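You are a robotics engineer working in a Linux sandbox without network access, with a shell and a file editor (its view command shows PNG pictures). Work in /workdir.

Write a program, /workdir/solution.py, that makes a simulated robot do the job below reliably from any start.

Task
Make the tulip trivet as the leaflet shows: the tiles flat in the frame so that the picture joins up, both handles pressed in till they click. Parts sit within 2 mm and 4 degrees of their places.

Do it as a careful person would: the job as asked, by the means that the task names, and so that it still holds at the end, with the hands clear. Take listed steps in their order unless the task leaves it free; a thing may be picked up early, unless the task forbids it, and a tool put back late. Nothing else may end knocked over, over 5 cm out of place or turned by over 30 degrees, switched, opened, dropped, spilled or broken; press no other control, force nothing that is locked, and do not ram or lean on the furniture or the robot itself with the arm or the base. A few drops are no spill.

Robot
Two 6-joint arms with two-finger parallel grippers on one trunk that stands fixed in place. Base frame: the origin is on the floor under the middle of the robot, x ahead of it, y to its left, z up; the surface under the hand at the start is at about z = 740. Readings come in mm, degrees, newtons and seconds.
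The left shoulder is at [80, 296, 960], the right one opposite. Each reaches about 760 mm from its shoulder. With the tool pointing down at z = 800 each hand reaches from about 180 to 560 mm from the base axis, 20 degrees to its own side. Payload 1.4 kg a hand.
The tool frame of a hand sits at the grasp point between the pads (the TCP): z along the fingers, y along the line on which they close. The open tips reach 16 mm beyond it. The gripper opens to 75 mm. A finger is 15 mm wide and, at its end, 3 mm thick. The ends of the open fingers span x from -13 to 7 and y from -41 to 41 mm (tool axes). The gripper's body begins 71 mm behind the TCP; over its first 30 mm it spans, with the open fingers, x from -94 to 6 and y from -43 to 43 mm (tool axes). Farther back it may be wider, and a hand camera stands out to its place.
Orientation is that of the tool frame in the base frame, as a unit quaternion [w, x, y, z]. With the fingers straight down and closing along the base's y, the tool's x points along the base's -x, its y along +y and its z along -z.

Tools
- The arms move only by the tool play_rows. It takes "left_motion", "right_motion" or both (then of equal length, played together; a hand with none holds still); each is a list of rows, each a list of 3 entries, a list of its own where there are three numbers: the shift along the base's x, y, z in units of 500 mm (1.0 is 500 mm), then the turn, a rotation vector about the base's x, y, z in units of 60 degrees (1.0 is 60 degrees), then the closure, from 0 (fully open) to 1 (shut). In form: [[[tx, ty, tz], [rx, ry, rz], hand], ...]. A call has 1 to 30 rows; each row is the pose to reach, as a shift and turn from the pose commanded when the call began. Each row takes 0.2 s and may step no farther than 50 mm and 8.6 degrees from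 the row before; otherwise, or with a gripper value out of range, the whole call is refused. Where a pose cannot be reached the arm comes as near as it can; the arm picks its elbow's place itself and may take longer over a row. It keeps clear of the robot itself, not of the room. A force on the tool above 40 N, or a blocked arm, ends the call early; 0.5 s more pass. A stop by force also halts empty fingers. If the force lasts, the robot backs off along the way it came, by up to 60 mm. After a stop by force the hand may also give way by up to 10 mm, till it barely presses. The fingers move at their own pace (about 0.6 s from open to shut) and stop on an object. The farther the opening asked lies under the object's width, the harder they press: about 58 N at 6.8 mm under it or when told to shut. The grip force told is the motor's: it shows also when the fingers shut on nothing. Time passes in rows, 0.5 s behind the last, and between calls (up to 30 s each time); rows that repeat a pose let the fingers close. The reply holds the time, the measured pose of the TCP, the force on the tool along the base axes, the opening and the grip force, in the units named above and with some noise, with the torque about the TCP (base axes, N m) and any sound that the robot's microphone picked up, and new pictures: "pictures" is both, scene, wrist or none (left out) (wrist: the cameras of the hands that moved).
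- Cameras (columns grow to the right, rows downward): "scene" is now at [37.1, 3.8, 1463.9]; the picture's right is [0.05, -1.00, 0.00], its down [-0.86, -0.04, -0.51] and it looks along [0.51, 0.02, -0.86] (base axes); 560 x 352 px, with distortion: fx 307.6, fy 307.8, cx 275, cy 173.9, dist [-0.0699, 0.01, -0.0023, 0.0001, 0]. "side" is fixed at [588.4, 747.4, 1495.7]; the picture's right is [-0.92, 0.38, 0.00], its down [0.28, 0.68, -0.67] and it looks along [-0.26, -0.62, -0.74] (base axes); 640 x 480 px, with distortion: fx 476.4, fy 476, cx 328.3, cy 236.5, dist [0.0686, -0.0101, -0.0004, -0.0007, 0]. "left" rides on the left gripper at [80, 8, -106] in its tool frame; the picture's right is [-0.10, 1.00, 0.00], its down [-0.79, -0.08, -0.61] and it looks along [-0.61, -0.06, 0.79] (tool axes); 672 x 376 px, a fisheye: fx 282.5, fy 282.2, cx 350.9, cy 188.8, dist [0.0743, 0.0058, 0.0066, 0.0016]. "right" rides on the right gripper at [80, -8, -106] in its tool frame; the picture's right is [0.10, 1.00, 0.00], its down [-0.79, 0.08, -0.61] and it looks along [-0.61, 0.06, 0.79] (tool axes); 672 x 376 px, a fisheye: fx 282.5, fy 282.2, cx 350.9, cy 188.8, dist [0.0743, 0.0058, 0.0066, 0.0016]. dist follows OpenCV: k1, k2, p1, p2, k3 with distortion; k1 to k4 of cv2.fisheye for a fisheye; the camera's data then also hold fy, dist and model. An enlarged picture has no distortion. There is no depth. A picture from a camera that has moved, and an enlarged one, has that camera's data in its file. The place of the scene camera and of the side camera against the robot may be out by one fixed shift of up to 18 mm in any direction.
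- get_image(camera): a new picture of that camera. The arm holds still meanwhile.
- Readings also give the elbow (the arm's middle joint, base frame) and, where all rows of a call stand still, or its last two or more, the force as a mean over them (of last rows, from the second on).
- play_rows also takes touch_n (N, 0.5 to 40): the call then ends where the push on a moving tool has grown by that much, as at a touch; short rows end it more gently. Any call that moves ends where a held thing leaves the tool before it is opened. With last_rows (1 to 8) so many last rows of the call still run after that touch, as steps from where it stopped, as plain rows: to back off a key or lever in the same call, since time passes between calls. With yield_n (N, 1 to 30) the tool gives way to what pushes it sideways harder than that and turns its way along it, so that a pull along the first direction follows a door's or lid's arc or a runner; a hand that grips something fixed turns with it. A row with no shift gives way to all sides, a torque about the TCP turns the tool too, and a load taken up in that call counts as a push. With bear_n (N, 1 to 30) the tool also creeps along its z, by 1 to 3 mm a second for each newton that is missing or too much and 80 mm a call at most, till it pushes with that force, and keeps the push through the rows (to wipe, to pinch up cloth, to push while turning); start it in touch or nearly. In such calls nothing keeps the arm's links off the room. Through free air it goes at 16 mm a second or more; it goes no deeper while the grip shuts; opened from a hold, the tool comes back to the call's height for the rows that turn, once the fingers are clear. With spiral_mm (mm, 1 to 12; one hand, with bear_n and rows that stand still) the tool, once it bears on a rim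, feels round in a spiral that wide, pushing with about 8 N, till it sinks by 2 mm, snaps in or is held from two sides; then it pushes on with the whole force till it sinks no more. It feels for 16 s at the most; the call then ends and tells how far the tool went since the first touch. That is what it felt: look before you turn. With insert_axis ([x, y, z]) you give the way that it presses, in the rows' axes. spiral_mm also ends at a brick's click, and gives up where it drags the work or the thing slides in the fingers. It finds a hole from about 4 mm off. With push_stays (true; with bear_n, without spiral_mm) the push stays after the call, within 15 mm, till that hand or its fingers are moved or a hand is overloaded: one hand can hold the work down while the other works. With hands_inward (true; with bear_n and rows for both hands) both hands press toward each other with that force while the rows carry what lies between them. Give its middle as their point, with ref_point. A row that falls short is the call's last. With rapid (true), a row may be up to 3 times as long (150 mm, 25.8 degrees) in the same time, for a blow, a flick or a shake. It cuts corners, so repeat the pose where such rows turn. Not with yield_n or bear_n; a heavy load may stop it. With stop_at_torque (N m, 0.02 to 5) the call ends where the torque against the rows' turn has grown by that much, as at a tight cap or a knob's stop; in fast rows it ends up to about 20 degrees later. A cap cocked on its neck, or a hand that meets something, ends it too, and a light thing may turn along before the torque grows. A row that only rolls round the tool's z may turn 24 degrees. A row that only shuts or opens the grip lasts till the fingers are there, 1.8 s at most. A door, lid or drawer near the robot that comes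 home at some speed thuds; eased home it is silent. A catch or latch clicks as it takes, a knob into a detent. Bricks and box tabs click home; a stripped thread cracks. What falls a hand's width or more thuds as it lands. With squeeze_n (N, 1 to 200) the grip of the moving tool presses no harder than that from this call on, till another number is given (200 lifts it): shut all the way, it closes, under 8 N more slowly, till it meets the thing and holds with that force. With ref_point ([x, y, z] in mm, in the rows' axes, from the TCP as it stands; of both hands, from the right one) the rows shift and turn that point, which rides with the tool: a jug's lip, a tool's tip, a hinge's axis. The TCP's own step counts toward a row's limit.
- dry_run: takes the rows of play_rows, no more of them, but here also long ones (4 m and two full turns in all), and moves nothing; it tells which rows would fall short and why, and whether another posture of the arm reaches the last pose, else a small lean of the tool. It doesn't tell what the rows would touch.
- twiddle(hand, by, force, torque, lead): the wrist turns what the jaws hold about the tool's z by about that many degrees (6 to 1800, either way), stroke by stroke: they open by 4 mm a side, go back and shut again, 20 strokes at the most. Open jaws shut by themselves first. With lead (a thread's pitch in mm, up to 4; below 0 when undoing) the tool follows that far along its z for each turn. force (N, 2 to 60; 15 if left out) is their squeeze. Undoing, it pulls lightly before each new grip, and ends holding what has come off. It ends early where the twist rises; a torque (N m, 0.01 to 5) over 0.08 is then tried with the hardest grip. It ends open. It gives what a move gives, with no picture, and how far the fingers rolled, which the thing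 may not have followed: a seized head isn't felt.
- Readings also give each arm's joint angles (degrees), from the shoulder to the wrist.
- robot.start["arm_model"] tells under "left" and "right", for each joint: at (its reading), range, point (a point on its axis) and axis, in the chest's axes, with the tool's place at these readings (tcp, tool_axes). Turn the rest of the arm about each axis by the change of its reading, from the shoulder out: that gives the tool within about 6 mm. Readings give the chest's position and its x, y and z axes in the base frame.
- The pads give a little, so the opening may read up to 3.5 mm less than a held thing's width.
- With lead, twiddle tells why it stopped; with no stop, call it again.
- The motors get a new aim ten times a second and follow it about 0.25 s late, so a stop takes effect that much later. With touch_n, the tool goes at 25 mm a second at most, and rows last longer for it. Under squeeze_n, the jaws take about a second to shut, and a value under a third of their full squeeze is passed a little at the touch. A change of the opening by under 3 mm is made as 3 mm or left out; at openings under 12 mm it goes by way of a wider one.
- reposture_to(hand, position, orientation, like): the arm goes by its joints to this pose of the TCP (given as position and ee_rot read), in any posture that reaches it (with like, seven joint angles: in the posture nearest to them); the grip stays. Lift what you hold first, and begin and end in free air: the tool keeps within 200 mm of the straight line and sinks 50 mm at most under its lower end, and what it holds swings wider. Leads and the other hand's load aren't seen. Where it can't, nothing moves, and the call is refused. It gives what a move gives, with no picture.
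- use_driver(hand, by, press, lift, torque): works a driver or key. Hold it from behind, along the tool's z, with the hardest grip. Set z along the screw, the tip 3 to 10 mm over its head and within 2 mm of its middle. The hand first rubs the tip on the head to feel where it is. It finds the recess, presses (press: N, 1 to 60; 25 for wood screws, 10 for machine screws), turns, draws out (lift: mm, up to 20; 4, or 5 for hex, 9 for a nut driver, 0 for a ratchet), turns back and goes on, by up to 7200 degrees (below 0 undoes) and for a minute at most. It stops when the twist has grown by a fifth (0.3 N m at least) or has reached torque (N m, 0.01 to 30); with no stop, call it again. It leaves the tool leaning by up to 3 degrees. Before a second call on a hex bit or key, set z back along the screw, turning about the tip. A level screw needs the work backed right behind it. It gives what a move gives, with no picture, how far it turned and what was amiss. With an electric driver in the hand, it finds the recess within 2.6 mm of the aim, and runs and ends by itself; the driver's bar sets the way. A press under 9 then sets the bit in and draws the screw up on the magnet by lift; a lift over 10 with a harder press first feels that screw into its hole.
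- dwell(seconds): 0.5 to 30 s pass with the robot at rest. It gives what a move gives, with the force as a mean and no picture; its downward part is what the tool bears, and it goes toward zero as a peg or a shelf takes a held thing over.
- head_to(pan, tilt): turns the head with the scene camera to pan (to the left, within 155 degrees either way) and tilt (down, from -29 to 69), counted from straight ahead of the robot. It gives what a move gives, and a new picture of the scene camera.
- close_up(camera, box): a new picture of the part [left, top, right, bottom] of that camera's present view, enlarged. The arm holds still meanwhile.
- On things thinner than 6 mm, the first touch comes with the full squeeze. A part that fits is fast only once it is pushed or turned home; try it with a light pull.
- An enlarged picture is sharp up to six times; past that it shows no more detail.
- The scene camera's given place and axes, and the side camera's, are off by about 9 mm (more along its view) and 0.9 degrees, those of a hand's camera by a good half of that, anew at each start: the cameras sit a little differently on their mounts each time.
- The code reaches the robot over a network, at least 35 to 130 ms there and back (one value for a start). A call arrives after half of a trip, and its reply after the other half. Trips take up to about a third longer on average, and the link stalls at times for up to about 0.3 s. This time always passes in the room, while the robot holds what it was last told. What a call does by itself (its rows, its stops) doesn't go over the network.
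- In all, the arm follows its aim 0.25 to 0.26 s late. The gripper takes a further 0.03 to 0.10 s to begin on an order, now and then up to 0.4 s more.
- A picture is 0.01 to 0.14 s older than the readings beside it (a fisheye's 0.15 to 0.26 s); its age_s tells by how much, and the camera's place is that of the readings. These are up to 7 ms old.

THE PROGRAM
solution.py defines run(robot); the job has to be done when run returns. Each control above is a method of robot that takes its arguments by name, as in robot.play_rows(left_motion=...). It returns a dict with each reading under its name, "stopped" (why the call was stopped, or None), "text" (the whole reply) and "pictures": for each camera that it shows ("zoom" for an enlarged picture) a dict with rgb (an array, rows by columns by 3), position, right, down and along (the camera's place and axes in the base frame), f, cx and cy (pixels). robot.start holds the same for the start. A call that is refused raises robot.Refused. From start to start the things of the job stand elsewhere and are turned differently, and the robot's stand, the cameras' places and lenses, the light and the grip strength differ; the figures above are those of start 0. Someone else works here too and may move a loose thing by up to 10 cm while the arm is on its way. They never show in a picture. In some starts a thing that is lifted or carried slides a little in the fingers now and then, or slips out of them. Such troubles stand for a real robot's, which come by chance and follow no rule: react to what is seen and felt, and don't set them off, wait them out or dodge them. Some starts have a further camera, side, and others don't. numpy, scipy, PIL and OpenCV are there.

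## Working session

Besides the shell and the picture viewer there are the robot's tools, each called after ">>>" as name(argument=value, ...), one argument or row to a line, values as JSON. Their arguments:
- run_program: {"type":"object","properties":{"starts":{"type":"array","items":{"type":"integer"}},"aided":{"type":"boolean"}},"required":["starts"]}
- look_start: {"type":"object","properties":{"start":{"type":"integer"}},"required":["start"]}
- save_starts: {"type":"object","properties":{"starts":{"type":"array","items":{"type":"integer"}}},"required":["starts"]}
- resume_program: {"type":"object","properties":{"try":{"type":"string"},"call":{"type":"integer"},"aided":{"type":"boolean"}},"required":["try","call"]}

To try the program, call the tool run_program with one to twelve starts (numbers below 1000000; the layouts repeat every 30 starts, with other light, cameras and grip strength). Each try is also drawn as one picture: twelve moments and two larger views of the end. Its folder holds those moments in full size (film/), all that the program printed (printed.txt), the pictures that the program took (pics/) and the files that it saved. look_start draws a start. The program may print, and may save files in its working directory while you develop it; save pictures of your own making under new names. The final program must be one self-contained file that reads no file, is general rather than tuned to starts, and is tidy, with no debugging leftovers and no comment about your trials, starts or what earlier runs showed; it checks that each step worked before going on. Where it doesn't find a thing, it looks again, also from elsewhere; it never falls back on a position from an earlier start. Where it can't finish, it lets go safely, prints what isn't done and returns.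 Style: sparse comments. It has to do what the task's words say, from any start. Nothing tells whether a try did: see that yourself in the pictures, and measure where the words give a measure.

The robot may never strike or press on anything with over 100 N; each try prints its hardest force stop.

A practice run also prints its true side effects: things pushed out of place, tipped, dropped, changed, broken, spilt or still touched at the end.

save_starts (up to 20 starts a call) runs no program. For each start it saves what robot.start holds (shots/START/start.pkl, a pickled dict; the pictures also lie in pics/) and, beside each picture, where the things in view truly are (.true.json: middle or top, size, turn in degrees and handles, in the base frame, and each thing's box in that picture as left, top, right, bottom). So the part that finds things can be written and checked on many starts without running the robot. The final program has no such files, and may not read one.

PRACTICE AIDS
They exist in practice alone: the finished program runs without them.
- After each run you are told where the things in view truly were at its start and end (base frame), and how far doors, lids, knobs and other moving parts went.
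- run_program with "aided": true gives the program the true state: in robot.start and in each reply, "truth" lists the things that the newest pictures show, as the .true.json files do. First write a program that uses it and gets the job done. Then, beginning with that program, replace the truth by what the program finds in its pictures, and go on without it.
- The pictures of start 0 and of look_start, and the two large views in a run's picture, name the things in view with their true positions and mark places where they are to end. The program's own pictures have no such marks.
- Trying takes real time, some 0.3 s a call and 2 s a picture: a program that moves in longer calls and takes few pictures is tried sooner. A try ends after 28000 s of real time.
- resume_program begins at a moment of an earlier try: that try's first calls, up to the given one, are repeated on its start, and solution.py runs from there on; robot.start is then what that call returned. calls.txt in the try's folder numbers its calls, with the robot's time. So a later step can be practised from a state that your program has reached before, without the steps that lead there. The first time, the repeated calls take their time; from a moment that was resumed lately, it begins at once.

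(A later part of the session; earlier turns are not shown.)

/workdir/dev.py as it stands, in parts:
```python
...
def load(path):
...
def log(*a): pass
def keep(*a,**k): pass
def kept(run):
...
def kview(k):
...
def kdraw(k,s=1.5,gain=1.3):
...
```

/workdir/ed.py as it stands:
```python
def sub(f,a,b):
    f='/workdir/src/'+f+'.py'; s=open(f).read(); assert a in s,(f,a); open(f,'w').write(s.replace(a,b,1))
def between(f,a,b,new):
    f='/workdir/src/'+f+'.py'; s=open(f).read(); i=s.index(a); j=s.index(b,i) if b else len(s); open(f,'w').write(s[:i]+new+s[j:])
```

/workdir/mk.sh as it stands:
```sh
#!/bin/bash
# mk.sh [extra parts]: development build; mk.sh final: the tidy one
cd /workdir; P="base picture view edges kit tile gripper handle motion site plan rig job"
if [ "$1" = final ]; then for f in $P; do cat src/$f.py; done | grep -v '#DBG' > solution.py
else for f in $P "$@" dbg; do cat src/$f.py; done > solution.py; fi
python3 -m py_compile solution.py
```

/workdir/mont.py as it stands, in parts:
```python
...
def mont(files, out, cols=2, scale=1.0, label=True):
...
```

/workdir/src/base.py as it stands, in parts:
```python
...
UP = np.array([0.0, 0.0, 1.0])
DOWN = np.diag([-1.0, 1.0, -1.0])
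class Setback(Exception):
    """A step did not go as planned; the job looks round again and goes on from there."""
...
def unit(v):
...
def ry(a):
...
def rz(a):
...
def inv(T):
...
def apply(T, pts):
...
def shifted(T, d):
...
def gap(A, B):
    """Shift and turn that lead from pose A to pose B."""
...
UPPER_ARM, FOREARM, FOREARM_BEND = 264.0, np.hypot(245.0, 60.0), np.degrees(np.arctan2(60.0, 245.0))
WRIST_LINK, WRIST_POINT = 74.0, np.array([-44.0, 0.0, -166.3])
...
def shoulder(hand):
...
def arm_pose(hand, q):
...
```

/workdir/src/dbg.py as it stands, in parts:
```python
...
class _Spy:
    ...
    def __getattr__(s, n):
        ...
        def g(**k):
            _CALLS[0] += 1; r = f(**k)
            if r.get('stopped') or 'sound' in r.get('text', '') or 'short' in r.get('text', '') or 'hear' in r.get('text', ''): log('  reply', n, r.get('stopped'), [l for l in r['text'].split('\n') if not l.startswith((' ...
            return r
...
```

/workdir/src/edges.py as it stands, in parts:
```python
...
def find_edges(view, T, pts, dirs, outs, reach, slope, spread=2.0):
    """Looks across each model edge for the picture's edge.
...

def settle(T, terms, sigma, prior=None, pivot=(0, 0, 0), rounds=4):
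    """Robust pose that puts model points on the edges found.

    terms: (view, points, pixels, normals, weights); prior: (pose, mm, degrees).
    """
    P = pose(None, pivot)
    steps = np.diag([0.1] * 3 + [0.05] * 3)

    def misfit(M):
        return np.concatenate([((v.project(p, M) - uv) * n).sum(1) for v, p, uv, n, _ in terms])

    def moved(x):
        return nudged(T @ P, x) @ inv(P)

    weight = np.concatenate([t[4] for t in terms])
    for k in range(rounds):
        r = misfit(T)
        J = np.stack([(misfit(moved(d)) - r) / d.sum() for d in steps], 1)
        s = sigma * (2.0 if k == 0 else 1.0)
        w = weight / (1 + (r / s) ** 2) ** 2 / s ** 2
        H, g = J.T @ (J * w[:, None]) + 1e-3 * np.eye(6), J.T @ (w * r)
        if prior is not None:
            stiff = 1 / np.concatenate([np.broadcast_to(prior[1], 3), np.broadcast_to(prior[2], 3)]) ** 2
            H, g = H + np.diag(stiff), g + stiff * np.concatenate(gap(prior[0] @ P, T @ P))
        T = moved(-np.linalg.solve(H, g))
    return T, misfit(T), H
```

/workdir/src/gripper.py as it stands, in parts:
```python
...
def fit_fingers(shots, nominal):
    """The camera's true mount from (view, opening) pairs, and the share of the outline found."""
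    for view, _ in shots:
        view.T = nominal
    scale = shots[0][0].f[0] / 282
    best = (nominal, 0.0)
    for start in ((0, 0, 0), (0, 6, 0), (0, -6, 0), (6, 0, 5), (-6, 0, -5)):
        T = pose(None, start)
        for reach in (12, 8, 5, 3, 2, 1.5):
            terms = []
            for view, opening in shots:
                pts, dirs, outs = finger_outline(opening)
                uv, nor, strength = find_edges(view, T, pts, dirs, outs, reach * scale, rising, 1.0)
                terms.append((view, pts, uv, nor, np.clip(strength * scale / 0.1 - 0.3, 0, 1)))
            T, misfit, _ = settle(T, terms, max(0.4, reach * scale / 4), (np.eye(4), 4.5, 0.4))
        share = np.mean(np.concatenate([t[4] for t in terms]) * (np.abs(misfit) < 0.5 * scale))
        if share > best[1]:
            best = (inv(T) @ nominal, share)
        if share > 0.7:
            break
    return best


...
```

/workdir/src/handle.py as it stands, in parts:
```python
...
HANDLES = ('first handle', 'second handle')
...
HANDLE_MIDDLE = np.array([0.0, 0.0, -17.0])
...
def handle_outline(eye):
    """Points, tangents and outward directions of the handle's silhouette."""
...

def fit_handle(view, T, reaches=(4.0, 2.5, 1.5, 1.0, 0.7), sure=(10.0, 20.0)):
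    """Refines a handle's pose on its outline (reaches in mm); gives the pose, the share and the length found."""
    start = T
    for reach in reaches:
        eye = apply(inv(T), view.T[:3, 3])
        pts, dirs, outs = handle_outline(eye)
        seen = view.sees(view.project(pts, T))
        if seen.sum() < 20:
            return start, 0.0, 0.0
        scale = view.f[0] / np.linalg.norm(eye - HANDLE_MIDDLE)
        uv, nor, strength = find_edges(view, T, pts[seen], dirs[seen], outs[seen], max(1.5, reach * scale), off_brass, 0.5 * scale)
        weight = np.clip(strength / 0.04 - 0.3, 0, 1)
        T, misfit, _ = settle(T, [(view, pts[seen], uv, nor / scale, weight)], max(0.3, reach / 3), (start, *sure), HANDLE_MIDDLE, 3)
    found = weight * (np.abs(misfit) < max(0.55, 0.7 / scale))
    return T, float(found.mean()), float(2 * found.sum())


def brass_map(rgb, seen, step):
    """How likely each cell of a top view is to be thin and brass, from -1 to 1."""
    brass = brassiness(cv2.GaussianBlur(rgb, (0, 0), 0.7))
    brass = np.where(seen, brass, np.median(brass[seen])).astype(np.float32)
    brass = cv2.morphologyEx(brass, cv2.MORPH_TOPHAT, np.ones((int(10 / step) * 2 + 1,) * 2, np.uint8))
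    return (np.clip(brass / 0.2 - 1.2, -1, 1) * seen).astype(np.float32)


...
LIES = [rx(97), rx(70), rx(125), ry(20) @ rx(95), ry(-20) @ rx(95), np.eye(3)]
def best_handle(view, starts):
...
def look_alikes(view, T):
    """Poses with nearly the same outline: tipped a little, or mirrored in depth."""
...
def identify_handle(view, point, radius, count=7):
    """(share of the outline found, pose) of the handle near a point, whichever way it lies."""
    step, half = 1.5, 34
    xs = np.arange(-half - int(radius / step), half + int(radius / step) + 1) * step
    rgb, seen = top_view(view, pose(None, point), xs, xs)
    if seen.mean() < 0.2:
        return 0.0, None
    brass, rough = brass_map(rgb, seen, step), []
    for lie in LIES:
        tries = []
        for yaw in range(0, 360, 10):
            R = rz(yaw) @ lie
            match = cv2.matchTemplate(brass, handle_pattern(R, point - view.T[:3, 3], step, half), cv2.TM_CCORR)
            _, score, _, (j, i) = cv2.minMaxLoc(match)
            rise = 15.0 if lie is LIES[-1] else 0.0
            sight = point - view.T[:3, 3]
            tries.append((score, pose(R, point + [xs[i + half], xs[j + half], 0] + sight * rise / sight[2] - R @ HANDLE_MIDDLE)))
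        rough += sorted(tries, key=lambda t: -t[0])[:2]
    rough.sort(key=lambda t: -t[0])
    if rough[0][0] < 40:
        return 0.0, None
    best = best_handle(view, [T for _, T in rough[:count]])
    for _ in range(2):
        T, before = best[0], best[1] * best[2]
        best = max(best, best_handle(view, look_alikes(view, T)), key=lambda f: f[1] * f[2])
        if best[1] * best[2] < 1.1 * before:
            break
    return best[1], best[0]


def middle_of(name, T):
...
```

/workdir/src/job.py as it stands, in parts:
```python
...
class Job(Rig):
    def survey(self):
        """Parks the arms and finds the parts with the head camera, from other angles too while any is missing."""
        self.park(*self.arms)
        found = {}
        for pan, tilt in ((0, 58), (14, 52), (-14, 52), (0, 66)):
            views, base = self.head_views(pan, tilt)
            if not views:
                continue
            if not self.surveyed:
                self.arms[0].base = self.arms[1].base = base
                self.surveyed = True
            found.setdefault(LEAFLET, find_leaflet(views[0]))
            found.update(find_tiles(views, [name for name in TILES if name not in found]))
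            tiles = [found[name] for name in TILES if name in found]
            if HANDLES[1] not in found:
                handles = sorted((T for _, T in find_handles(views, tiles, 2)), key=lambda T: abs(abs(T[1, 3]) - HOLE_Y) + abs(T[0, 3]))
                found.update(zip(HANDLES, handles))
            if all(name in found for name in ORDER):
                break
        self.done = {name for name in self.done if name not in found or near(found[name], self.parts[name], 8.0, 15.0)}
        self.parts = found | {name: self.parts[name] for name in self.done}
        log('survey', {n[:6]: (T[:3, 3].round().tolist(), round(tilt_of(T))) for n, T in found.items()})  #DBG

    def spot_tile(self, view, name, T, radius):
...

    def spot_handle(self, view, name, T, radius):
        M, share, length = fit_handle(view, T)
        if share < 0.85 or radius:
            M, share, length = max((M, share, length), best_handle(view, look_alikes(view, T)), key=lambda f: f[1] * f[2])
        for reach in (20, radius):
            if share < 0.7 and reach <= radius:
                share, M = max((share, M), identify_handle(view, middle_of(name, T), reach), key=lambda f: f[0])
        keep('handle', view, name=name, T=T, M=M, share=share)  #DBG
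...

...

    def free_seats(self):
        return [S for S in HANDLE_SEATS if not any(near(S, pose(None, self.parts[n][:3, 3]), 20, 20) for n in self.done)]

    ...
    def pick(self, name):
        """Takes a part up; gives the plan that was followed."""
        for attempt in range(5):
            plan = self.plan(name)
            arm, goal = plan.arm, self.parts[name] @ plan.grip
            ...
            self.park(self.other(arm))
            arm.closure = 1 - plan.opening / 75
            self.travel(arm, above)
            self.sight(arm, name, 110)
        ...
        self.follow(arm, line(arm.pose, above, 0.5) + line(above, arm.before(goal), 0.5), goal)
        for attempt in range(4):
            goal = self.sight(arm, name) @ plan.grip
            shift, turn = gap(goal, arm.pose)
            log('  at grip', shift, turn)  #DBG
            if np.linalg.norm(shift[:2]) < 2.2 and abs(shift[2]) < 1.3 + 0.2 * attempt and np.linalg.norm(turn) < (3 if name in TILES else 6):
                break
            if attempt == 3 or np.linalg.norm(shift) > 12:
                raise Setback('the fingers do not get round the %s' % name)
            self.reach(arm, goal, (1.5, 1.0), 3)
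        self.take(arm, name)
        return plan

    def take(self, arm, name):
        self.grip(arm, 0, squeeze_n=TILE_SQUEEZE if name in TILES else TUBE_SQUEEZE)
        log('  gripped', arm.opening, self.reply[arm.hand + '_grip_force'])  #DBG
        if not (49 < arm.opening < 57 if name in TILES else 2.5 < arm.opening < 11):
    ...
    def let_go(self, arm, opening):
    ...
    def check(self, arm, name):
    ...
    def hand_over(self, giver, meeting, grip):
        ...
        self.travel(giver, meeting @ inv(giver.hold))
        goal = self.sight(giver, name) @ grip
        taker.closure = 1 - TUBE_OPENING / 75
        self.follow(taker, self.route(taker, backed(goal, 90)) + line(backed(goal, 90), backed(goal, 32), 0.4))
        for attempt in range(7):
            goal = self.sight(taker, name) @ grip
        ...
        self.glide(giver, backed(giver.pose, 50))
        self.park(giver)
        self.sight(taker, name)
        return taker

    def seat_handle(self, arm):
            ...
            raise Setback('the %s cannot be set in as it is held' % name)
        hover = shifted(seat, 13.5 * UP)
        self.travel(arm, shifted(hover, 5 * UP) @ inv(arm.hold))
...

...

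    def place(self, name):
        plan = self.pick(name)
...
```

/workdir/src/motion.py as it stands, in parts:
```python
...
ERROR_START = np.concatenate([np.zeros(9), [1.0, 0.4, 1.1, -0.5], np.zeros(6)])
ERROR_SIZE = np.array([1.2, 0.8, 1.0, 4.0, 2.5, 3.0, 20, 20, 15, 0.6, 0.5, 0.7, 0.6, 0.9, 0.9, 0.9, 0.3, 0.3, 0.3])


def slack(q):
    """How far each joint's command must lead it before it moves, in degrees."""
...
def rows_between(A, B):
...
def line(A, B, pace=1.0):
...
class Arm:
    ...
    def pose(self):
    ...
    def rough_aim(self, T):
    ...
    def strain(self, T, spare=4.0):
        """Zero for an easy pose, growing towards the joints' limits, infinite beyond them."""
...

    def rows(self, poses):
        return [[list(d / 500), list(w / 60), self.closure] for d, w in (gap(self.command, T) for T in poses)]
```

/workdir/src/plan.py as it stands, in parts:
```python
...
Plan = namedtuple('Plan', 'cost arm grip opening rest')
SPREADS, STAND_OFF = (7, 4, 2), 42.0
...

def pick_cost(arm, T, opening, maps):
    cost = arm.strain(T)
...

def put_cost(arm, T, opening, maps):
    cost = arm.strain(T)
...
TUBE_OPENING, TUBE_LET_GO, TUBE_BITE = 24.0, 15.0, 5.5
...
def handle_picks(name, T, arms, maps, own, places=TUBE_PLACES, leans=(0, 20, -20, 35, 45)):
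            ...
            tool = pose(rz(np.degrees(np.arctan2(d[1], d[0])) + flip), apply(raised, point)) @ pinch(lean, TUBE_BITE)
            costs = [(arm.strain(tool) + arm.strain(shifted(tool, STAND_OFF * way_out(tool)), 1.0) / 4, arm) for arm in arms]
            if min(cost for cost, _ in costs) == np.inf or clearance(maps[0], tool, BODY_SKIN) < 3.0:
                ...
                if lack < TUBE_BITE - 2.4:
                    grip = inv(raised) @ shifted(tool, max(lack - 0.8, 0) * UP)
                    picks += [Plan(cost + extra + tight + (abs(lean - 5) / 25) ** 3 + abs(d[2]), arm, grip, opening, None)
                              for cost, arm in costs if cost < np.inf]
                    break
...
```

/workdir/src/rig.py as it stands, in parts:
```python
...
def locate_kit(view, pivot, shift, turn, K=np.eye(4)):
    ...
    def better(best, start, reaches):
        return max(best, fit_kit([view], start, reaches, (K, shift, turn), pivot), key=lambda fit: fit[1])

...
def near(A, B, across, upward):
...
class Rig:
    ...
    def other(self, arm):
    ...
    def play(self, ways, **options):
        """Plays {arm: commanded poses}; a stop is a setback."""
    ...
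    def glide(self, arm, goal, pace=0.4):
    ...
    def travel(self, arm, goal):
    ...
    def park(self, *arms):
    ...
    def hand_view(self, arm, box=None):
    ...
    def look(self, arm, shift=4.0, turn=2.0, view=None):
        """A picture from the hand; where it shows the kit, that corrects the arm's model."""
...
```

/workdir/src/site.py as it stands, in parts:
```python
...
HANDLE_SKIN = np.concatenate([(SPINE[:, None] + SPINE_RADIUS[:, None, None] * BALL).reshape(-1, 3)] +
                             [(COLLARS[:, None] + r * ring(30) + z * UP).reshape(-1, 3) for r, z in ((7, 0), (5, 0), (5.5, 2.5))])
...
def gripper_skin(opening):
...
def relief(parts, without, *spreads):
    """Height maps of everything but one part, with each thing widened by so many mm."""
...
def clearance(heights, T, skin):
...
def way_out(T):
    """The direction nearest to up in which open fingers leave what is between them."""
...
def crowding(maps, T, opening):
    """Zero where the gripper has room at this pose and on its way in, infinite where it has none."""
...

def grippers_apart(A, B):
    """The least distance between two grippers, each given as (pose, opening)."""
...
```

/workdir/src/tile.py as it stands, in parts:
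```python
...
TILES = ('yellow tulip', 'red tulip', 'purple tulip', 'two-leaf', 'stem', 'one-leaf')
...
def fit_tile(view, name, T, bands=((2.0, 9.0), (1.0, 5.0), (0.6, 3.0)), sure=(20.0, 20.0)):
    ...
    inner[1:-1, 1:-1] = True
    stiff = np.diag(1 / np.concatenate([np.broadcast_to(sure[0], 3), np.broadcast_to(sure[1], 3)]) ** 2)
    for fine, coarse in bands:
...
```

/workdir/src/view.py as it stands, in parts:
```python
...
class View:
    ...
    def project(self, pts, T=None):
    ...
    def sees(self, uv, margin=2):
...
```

```bash
cd /workdir && cat > sk.py <<'E'
exec(open('dev.py').read())
K=kept(sys.argv[1] if '_' in sys.argv[1] else int(sys.argv[1])); idx=list(map(int,sys.argv[2:])); ims=[]
for i in idx:
    k=K[i]
    if k['tag']=='handle':
        v=kview(k); s=2.6*282/v.f[0]; im=kdraw(k,s); c=(v.project(apply(k['T'],HANDLE_MIDDLE))*s).astype(int); im=cv2.copyMakeBorder(im,300,300,300,300,0)[c[1]+300-210:c[1]+300+210,c[0]+300-220:c[0]+300+220].copy()
        cv2.putText(im,'%d %.2f'%(i,k['share']),(5,20),0,0.6,(0,255,255),2); ims.append(im)
    else: ims.append(kdraw(k,1.0 if len(idx)>1 else 2))
mont(ims,'v/a.png',(3 if K[idx[0]]['tag']=='handle' else 2) if len(idx)>1 else 1)
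E
python3 sk.py 018_start4 9 27 33 41 51 55 61 63 81
```

```text
(no output)
```

View /workdir/v/a.png

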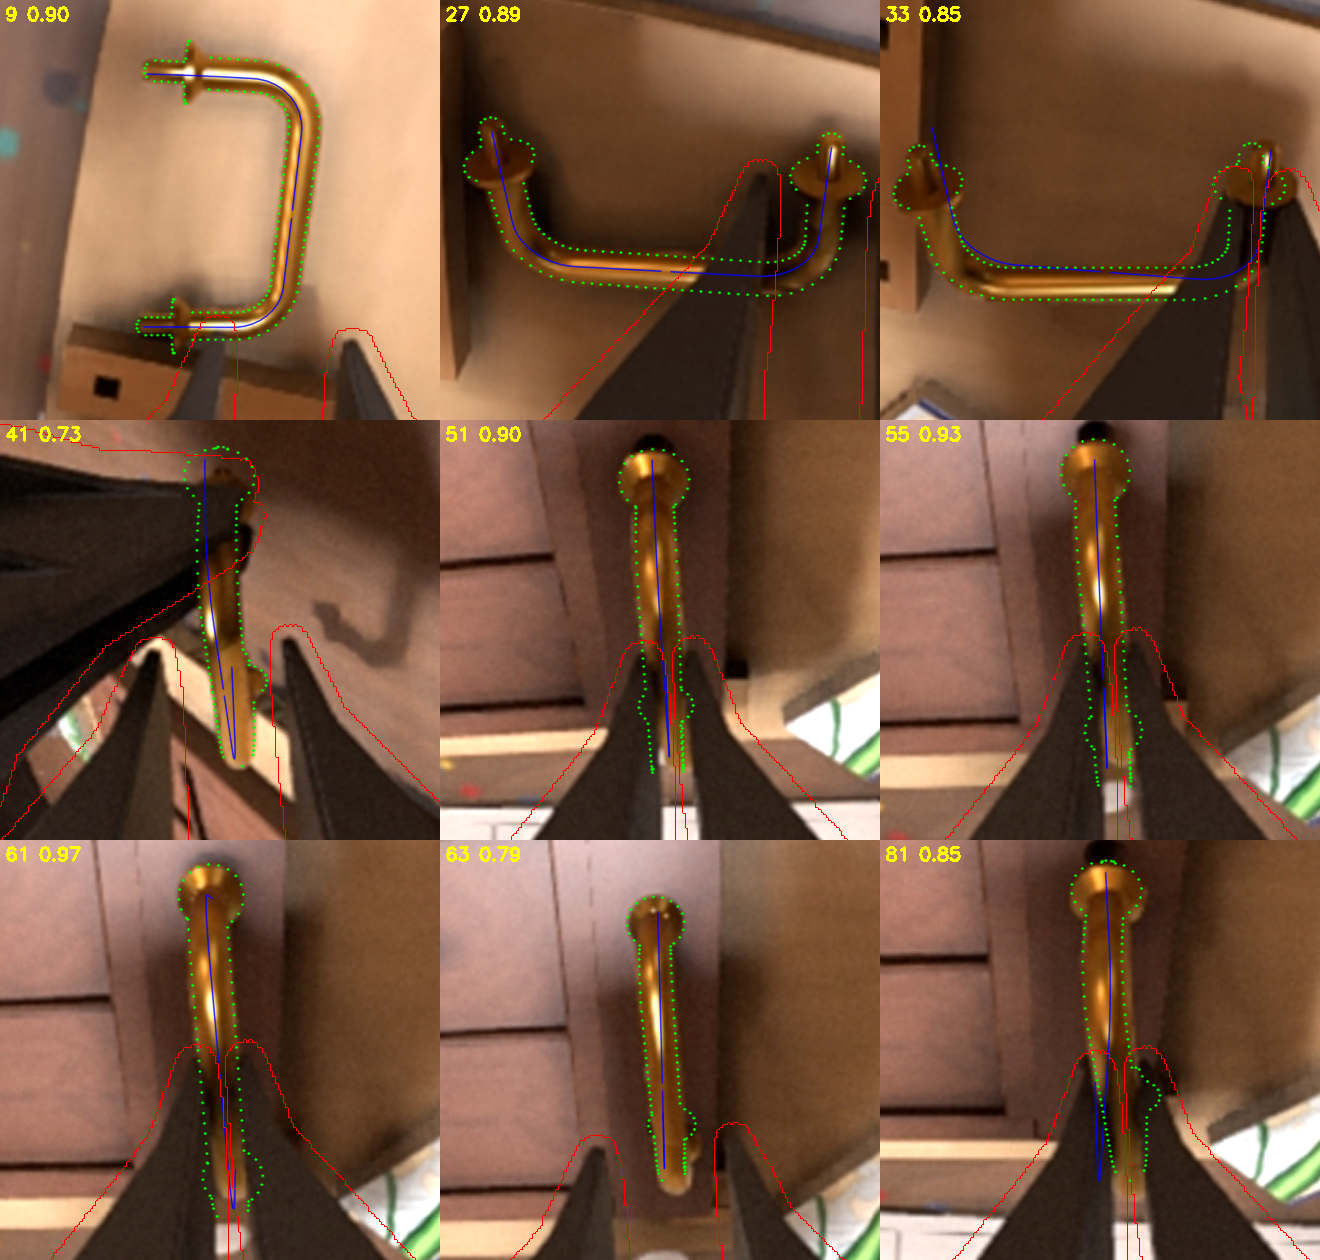

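```bash
cd /workdir && python3 - <<'E'
exec(open('dev.py').read())
import re
def jac(h,q):
    T=arm_pose(h,q); return np.stack([np.concatenate(gap(T,arm_pose(h,q+d)))/0.1 for d in 0.1*np.eye(6)],1)
X=[];Y=[]
for l in open('runs/018_start4/log.txt'):
    A=[np.array(list(map(float,a.split()))) for a in re.findall(r'\[([^\]]*)\]',l)] if 'at hover' in l or ' press ' in l else None
    if 'at hover' in l: q=A[2]
    if ' press ' in l and int(l.split()[3])>2:
        J=jac('left',q); X.append(A[3]); Y.append(-(J[:3].T@A[2]/1000/np.radians(1)+J[3:].T@A[4]))
X=np.array(X);Y=np.array(Y)
for i in range(6):
    p=np.polyfit(X[:,i],Y[:,i],1); print(i,len(X),p,'Nm/rad',round(p[0]*57.3,1),np.corrcoef(X[:,i],Y[:,i])[0,1].round(2),X[:,i].min(),X[:,i].max())
E
grep -v "  go\|  kit\| press \|seen" runs/018_start4/log.txt | cut -c1-170 | tail -n 28;  grep -v "  go\|  kit" runs/018_start0/log.txt | cut -c1-150 | sed -n 6,34p
```

```text
0 33 [ 0.91 -0.03] Nm/rad 51.9 0.55 -0.18 0.42
1 33 [0.94 1.85] Nm/rad 53.8 0.82 -0.67 6.3
2 33 [1.47 0.06] Nm/rad 84.0 0.89 -0.08 2.9
3 33 [0.16 0.53] Nm/rad 9.2 0.4 -8.6 -1.24
4 33 [0.12 0.06] Nm/rad 7.0 0.34 -0.78 0.42
5 33 [ 0.18 -0.05] Nm/rad 10.5 0.87 -0.44 0.61
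178 116   at hover [2.95 1.73 -3.9] [1.12 4.5 1.99] [20.3 38.3 89.7 34.2 1.22 -14.2]
181 118   spot second handle 0.68 96.00 [3.9 1.13 -4.7] [-0.69 5.2 0.49]
181 118   at hover [4.0 0.72 -5.2] [-0.67 5.1 0.41] [21.5 34.2 96.5 27.8 -2.50 -16.3]
185 120   spot second handle 0.76 111.47 [-4.9 -1.06 4.4] [0.13 -8.8 -1.26]
185 120   at hover [-5.2 -0.67 6.1] [-0.09 -9.2 -1.31] [22.4 29.0 105.0 19.3 -4.5 -17.0]
187 122   spot second handle 0.77 112.76 [-1.09 -0.53 1.20] [0.44 -0.33 -0.18]
193 124   spot second handle 0.85 111.89 [-1.15 -0.24 1.55] [0.12 -2.39 -0.19]
198 126   spot second handle 0.85 113.97 [-0.42 -0.37 0.65] [0.03 0.04 -0.48]
204 128   spot second handle 0.80 106.64 [0.80 0.46 -1.26] [-0.40 -0.46 0.40]
208 130   spot second handle 0.80 150.00 [-1.70 1.28 0.47] [2.39 -8.7 3.7]
208 130 SEAT second handle right [-1.70 1.28 0.47] [2.39 -8.7 3.7]
208 130 plan second handle right 0.68 24.00 lean 20.00 [-1.27 -0.04 -1.20] False
210 132   spot second handle 0.80 150.00 [-2.95 -0.02 2.54] [-0.59 0.78 -0.38]
210 132 plan second handle right 0.62 24.00 lean 20.00 [-1.26 -0.03 -1.19] False
212 134   spot second handle 0.84 162.00 [1.92 -0.23 0.25] [0.79 -0.24 0.51]
212 134   at grip [0.74 -0.01 0.26] [-0.80 0.51 -0.58]
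213 134   gripped 6.30 54.20
215 136   spot second handle 0.84 84.00 [-3.6 -1.41 -0.22] [0.51 -12.4 -3.6]
217 138   spot second handle 0.86 86.00 [2.51 0.11 0.51] [-0.70 7.8 0.08]
220 140   spot second handle 0.98 88.00 [-4.5 0.40 7.2] [1.08 -4.9 2.98]
220 140   at hover [-3.3 0.62 6.2] [1.03 -5.1 2.95] [21.0 50.4 68.5 55.0 -1.05 -15.9]
225 142   spot second handle 0.95 82.00 [-1.44 1.23 -3.4] [0.24 -7.7 2.80]
225 142   at hover [-0.87 1.34 -1.82] [0.50 -8.4 3.2] [20.3 57.8 56.4 64.8 -0.23 -18.1]
232 144   spot second handle 0.97 72.00 [-7.0 -0.75 -1.72] [-1.63 -23.0 -1.73]
232 144   at hover [-1.98 -1.77 -0.13] [-0.76 -23.9 -2.34] [18.4 71.7 30.2 83.8 2.57 -19.7]
232 144 Setback a pose is out of reach
233 144 Setback no way leads there
233 144 End: calls 233 real 499 cpu 39
 20   8 plan first handle left 0.08 24.00 lean 0.00 [0.15 -0.03 -3.1] False
 23  10   spot first handle 0.89 166.41 [-0.29 -0.84 -3.3] [-1.11 -1.66 0.01]
 23  10 plan first handle left 0.07 24.00 lean 0.00 [0.06 0.02 -3.1] False
 25  12   spot first handle 0.87 162.00 [-0.40 0.37 -1.20] [-0.21 -4.1 0.12]
 25  12   at grip [2.00 0.32 0.95] [0.06 4.0 -0.20]
 26  12   gripped 6.40 58.20
 28  14   spot first handle 0.81 68.00 [-1.39 0.01 1.41] [-0.45 -2.61 0.04]
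 30  16   spot first handle 0.95 78.00 [-2.86 -0.70 -0.89] [1.46 -6.1 -0.59]
 34  16   reply play_rows None clock: 97.4 left hand out of reach, approached as far as the arm can: row 2 (row 2: joint 4 at its end (1 is at the sho
 35  16   reply play_rows None clock: 98.5 left hand out of reach, approached as far as the arm can: row 2 (row 2: joint 4 at its end (1 is at the sho
 36  16   reply play_rows None clock: 99.5 left hand out of reach, approached as far as the arm can: row 2 (row 2: joint 4 at its end (1 is at the sho
 37  18   spot first handle 0.91 78.00 [-0.70 0.10 1.00] [-2.20 0.59 0.07]
 37  18   at hover [3.9 0.28 -6.1] [-0.85 -0.27 -1.34] [-13.4 65.9 42.1 77.9 -1.85 12.8]
 38  18   reply play_rows None clock: 101.0 left hand out of reach, approached as far as the arm can: row 2 (row 2: joint 4 at its end (1 is at the sh
 42  18   reply play_rows None clock: 113.3 left hand out of reach, approached as far as the arm can: row 4 (row 4: joint 4 at its end (1 is at the sh
 44  20   spot first handle 0.95 78.00 [-0.50 -0.09 2.34] [0.15 -1.91 -0.11]
 44  20   at hover [-4.2 -1.44 24.4] [0.87 -4.8 -2.86] [-14.4 61.1 45.6 78.6 -0.11 13.1]
 45  20   reply play_rows None clock: 118.7 left hand out of reach, approached as far as the arm can: row 3 (row 3: joint 4 at its end (1 is at the sh
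 46  20   reply play_rows None clock: 120.0 left hand out of reach, approached as far as the arm can: row 3 (row 3: joint 4 at its end (1 is at the sh
 47  20   reply play_rows None clock: 121.2 left hand out of reach, approached as far as the arm can: row 3 (row 3: joint 4 at its end (1 is at the sh
 48  20   reply play_rows None clock: 122.4 left hand out of reach, approached as far as the arm can: row 3 (row 3: joint 4 at its end (1 is at the sh
 49  20   reply play_rows None clock: 123.4 left hand out of reach, approached as far as the arm can: row 2 (row 2: joint 4 at its end (1 is at the sh
 50  20   reply play_rows None clock: 124.5 left hand out of reach, approached as far as the arm can: row 2 (row 2: joint 4 at its end (1 is at the sh
 51  22   spot first handle 0.98 80.00 [0.70 -0.02 -0.89] [-0.05 1.52 -0.16]
 51  22   at hover [-8.8 0.08 19.6] [0.64 -2.17 -2.53] [-13.9 61.6 45.7 79.3 -0.78 13.1]
 52  22   reply play_rows None clock: 125.8 left hand out of reach, approached as far as the arm can: row 2 (row 2: joint 4 at its end (1 is at the sh
 53  22   reply play_rows None clock: 126.8 left hand out of reach, approached as far as the arm can: row 2 (row 2: joint 4 at its end (1 is at the sh
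 54  22   reply play_rows None clock: 127.9 left hand out of reach, approached as far as the arm can: row 2 (row 2: joint 4 at its end (1 is at the sh
 55  22   reply play_rows None clock: 129.0 left hand out of reach, approached as far as the arm can: row 2 (row 2: joint 4 at its end (1 is at the sh
```

```bash
cd /workdir && python3 - <<'E'
import json,glob
fs=sorted(glob.glob('runs/018_start4/pics/*.json'))[4:8]
for f in fs:
    d=json.load(open(f)); print(f[-18:],{k:d[k] for k in ('along','right','f','cx','cy') if k in d})
E
python3 - <<'E'
from ed import *
sub('edges','''    terms: (view, points, pixels, normals, weights); prior: (pose, mm, degrees).''','''    terms: (view, points, pixels, normals, weights); prior: (pose, stiffness).''')
sub('edges','''            stiff = 1 / np.concatenate([np.broadcast_to(prior[1], 3), np.broadcast_to(prior[2], 3)]) ** 2
            H, g = H + np.diag(stiff), g + stiff * np.concatenate(gap(prior[0] @ P, T @ P))
''','''            H, g = H + prior[1], g + prior[1] @ np.concatenate(gap(prior[0] @ P, T @ P))
''')
sub('edges','''def settle(''','''def stiffness_of(mm, degrees, axes=np.eye(3)):
    """The weight of a belief that holds within so many mm and degrees along these axes."""
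    A = np.kron(np.eye(2), axes)
    return A @ np.diag(1 / np.concatenate([np.broadcast_to(mm, 3), np.broadcast_to(degrees, 3)]) ** 2) @ A.T


def settle(''')
sub('gripper','(np.eye(4), 4.5, 0.4)','(np.eye(4), stiffness_of(4.5, 0.4))')
sub('rig','(K, shift, turn), pivot','(K, stiffness_of(shift, turn)), pivot')
sub('tile','''np.diag(1 / np.concatenate([np.broadcast_to(sure[0], 3), np.broadcast_to(sure[1], 3)]) ** 2)''','stiffness_of(*sure)')
between('handle','def fit_handle','def brass_map','''def edge_on(view, T):
    return abs(unit(view.T[:3, 3] - T[:3, 3]) @ T[:3, 1]) < 0.3


def fit_handle(view, T, reaches=(4.0, 2.5, 1.5, 1.0, 0.7), sure=(10.0, 20.0)):
    """Refines a handle's pose on its outline (reaches in mm); gives the pose, the share and the length found.

    Seen edge-on, its height and the slope of its bar hardly show; they stay as they are.
    """
    prior = (T, stiffness_of(*sure) + edge_on(view, T) * stiffness_of((99, 99, 0.03), (99, 0.03, 99), T[:3, :3]))
    for reach in reaches:
        eye = apply(inv(T), view.T[:3, 3])
        pts, dirs, outs = handle_outline(eye)
        seen = view.sees(view.project(pts, T))
        if seen.sum() < 20:
            return prior[0], 0.0, 0.0
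        scale = view.f[0] / np.linalg.norm(eye - HANDLE_MIDDLE)
        uv, nor, strength = find_edges(view, T, pts[seen], dirs[seen], outs[seen], max(1.5, reach * scale), off_brass, 0.5 * scale)
        weight = np.clip(strength / 0.04 - 0.3, 0, 1)
        T, misfit, _ = settle(T, [(view, pts[seen], uv, nor / scale, weight)], max(0.3, reach / 3), prior, HANDLE_MIDDLE, 3)
    found = weight * (np.abs(misfit) < max(0.55, 0.7 / scale))
    return T, float(found.mean()), float(2 * found.sum())


''')
sub('handle','''            rise = 15.0 if lie is LIES[-1] else 0.0''','''            rise = 24.0 - point[2] if lie is LIES[-1] else 0.0''')
sub('motion','''def slack(q):''','''JOINT_STIFFNESS = np.array([80.0, 80.0, 80.0, 10.0, 10.0, 10.0])


def slack(q):''')
s=open('src/motion.py').read().replace("0.3, 0.3])\n\n\nJOINT_STIFF","0.3, 0.3])\nJOINT_STIFF"); open('src/motion.py','w').write(s)
sub('motion','''    def rows(self''','''    def bearing(self, q, point, force):
        """The command at which the soft joints, standing at q, push a point of the tool with this force and no other."""
        at = [apply(self.base @ arm_pose(self.hand, q + d), point) for d in np.concatenate([np.zeros((1, 6)), 0.1 * np.eye(6)])]
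        torque = (at[1:] - at[0]) @ force / np.radians(0.1) / 1000
        return arm_pose(self.hand, q + np.degrees(torque / JOINT_STIFFNESS))

    def links(self, T):
        """Points along the arm from the elbow to the gripper's body."""
        q = self.rough_aim(T)
        a, b = np.radians([q[1], q[1] + q[2] - FOREARM_BEND])
        elbow = np.array([20.0, 0, 0]) + UPPER_ARM * np.array([np.sin(a), 0, np.cos(a)])
        joints = shoulder(self.hand) + [elbow, elbow + FOREARM * np.array([np.sin(b), 0, np.cos(b)])] @ rz(-q[0])
        joints = np.concatenate([apply(self.base, joints), apply(T, [WRIST_POINT, [-44, 0, -100]])])
        return np.linspace(joints[:-1], joints[1:], 8).reshape(-1, 3)

    def rows(self''')
between('site','def grippers_apart',None,'''def apart(a, b):
    return cKDTree(a).query(b)[0].min()


def grippers_apart(A, B):
    """The least distance between two grippers, each given as (pose, opening)."""
    return apart(*(apply(T, gripper_skin(opening)) for T, opening in (A, B)))
''')
open('src/plan.py','a').write('''

def plan_watch(arm, seat, other, maps):
    """A pose from which a hand's camera sees a seat's handle from the side, clear of the other arm."""
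    best = (np.inf, None)
    for side, turn, lean, distance in itertools.product((1, -1), (0, 15, 30, 45), (20, 35), (110, 150, 190, 240)):
        R = rz(side * (90 - turn))
        T = pose(R @ ry(-lean) @ DOWN, [*(seat[:3, 3] - distance * R[:, 0])[:2], 68.0])
        cost = arm.strain(T, 8.0) + (turn / 35) ** 2 + distance / 90
        if cost < best[0] and clearance(maps[0], T, gripper_skin(75)) > 15:
            if other.parked or grippers_apart((T, 75), (other.pose, 25)) > 40 and apart(arm.links(T), other.links(other.pose)) > 150:
                best = (cost, T)
    return best[1]
''')
sub('plan','''grip = inv(raised) @ shifted(tool, max(lack - 0.8, 0) * UP)
                    picks += [Plan(cost + extra + tight + (abs(lean - 5) / 25) ** 3 + abs(d[2]), arm, grip, opening, None)
                              for cost, arm in costs if cost < np.inf]''','''grip = inv(raised) @ shifted(tool, max(lack - 1.6, 0) * UP)
                    picks += [Plan(cost + extra + tight + (abs(lean - 5) / 25) ** 3 + abs(d[2]), arm, grip, opening, None)
                              for cost, arm in costs if cost < np.inf]''')
sub('plan','''costs = [(arm.strain(tool) + arm.strain(shifted(tool, STAND_OFF * way_out(tool)), 1.0) / 4, arm) for arm in arms]''','''costs = [(reach_cost(arm, tool), arm) for arm in arms]''')
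between('plan','def pick_cost','def put_cost','''def reach_cost(arm, T):
    """The strain of a pose and of the way in to it; a hand that is over it already is favoured."""
    cost, above = arm.strain(T), shifted(T, STAND_OFF * way_out(T))
    return cost + arm.strain(above, 1.0) / 4 + min(rows_between(arm.pose, above) / 5, 1.0) if cost < np.inf else cost


def pick_cost(arm, T, opening, maps):
    cost = reach_cost(arm, T)
    return cost + crowding(maps, T, opening) if cost < np.inf else cost


''')
between('job','    def spot_handle','    def free_seats','''    def spot_handle(self, arm, view, name, T, radius):
        M, share, length = fit_handle(view, T)
        if radius and not edge_on(view, T):
            M, share, length = best_handle(view, look_alikes(view, T) + [M])
        for reach in (20, radius):
            if share < 0.65 and reach <= radius:
                share, M = max((share, M), identify_handle(view, middle_of(name, T), reach), key=lambda f: f[0])
        uv = view.project(HANDLE_SKIN, M)
        box = np.clip([*uv.min(0) - 14, *uv.max(0) + 14], 0, [view.w, view.h] * 2)
        if min(box[2:] - box[:2]) > 30:
            view = self.hand_view(arm, box)
            M, share, length = fit_handle(view, M)
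        keep('handle', view, name=name, T=T, M=M, share=share)  #DBG
        log('  spot', arm.hand, name, share, length, edge_on(view, M), gap(T, M))  #DBG
        twins = [middle_of(n, self.parts[n]) for n in HANDLES if n != name and n in self.parts]
        return M if share > 0.55 and all(np.linalg.norm(middle_of(name, M) - p) > 15 for p in twins) else None

    def sight(self, arm, name, radius=0):
        """Looks from the hand and notes where a part is; it is sought so far round where it should be."""
        view = self.look(arm)
        holders = [a for a in self.arms if a.load == name]
        T = holders[0].pose @ holders[0].hold if holders else self.parts[name]
        T = self.spot_tile(view, name, T, radius) if name in TILES else self.spot_handle(arm, view, name, T, radius)
        if T is None:
            raise Setback('the %s is not where it was' % name)
        self.parts[name] = T
        for holder in holders:
            holder.hold = inv(holder.pose) @ T
        return T

''')
between('job','        for attempt in range(5):\n            plan = self.plan','        arm.closure = 1 - plan.opening / 75\n        self.follow','''        for attempt in range(4):
            plan = self.plan(name)
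            arm, goal = plan.arm, self.parts[name] @ plan.grip
            above = shifted(goal, STAND_OFF * way_out(goal))
            if attempt and rows_between(arm.pose, above) < 1.7 and abs(arm.opening - plan.opening) < 10:
                break
            self.park(self.other(arm))
            arm.closure = 1 - plan.opening / 75
            self.travel(arm, above)
            before = self.parts[name]
            self.sight(arm, name, 110)
        else:
            if not near(before, self.parts[name], 6.0, 6.0):
                raise Setback('the %s does not hold still' % name)
''')
sub('job','''            if np.linalg.norm(shift[:2]) < 2.2 and abs(shift[2]) < 1.3 + 0.2 * attempt and np.linalg.norm(turn) < (3 if name in TILES else 6):
                break''','''            upward, turned = (1.1, 3) if name in TILES else (2.0, 6)
            if np.linalg.norm(shift[:2]) < 2.0 + 0.3 * attempt and abs(shift[2]) < upward + 0.3 * attempt and np.linalg.norm(turn) < turned:
                break''')
sub('job',"self.reach(arm, goal, (1.5, 1.0), 3)","self.reach(arm, goal, (1.5, upward), 3)")
sub('job','''        self.park(giver)
        self.sight(taker, name)
''','''        self.sight(giver, name)
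        self.sight(taker, name)
        self.park(giver)
''')
between('job','        hover = shifted(seat, 13.5','    def place(','''        hover = shifted(seat, 14 * UP)
        self.travel(arm, shifted(hover, 7 * UP) @ inv(arm.hold))
        self.look(arm)
        watcher = self.watch(self.other(arm), seat)
        for attempt in range(5):
            self.sight(watcher, name)
            T = self.sight(arm, name)
            log('  at hover', gap(hover, T), arm.q)  #DBG
            if attempt and near(hover, T, 1.0 + 0.2 * attempt, 3.0):
                break
            self.reach(arm, hover @ inv(arm.hold), (0.8, 2.0), 6)
        self.press(arm, seat, watcher)
        self.let_go(arm, TUBE_OPENING)
        self.parts[name] = seat
        self.check(watcher, name)
        log('SEAT', name, arm.hand, gap(seat, self.parts[name]))  #DBG

    def watch(self, arm, seat):
        goal = plan_watch(arm, seat, self.other(arm), relief(self.parts, None, 10))
        if goal is None:
            raise Setback('the %s hand cannot look on' % arm.hand)
        arm.closure = 0.0
        self.travel(arm, goal)
        return arm

    def press(self, arm, seat, watcher):
        self.glide(arm, shifted(seat, 2 * UP) @ inv(arm.hold), 0.1)
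        for force in (8, 14, 18, 22, 26, 29, 32, 35):
            self.play({arm: line(arm.command, arm.bearing(arm.q, arm.hold[:3, 3], -force * UP), 0.15)})
            log('  press', force, gap(seat, arm.pose @ arm.hold), arm.force, np.array(self.reply[arm.hand + '_wrist_torque']))  #DBG
            if force in (8, 18, 26):
                log('  seen', gap(seat, self.sight(watcher, arm.load)))  #DBG
            elif 'click' in self.reply['text']:
                break
        log('  seen', gap(seat, self.sight(watcher, arm.load)))  #DBG
        self.play({arm: line(arm.command, arm.read, 0.3)})

''')
sub('job','''        self.park(*self.arms)
        found = {}''','''        self.park(*self.arms)
        found = {}''')
sub('dbg',"or 'hear' in r.get('text', '')","or 'click' in r.get('text', '') or 'thud' in r.get('text', '')")
sub('dbg',"if not l.startswith(('left_', 'right_', 'chest', 'head '))])","if not l.startswith(('left_', 'right_', 'chest', 'head ', 'truth', 'clock'))], r.get('sound'), r.get('sounds'))")
E
./mk.sh e10 && python3 t_ph.py | head -3
```

```text
ics/002_scene.json {'along': [0.5291, 0.0, -0.8486], 'right': [0.0, -1.0, 0.0], 'f': 256.3, 'cx': 275.0, 'cy': 173.9}
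pics/003_zoom.json {'along': [0.5291, 0.0, -0.8486], 'right': [0.0, -1.0, 0.0], 'f': 932.0, 'cx': -104.5, 'cy': 156.0}
pics/004_zoom.json {'along': [0.5291, 0.0, -0.8486], 'right': [0.0, -1.0, 0.0], 'f': 822.4, 'cx': 275.0, 'cy': 138.3}
pics/005_zoom.json {'along': [0.5291, 0.0, -0.8486], 'right': [0.0, -1.0, 0.0], 'f': 922.3, 'cx': 649.3, 'cy': 162.0}
0 1s [-31. 322.] t0: l1.4 o24 at[-1. -1.] | [ -11. -365.] t75: r5.2 o24 at[28. -3.] take 1.1 x-0
1 2s [-35. 360.] t95: l4.8 o24 at[-28.  -3.] take 0.6 x-1 | [  88. -374.] t90: r5.2 o24 at[-32. -18.] take 0.7 x1
2 2s [  13. -309.] t99: r6.8 o24 at[-20.   0.] take 2.5 x10 | [-76. 326.] t96: l5.1 o24 at[-28.  -3.] take 1.0 x5
```

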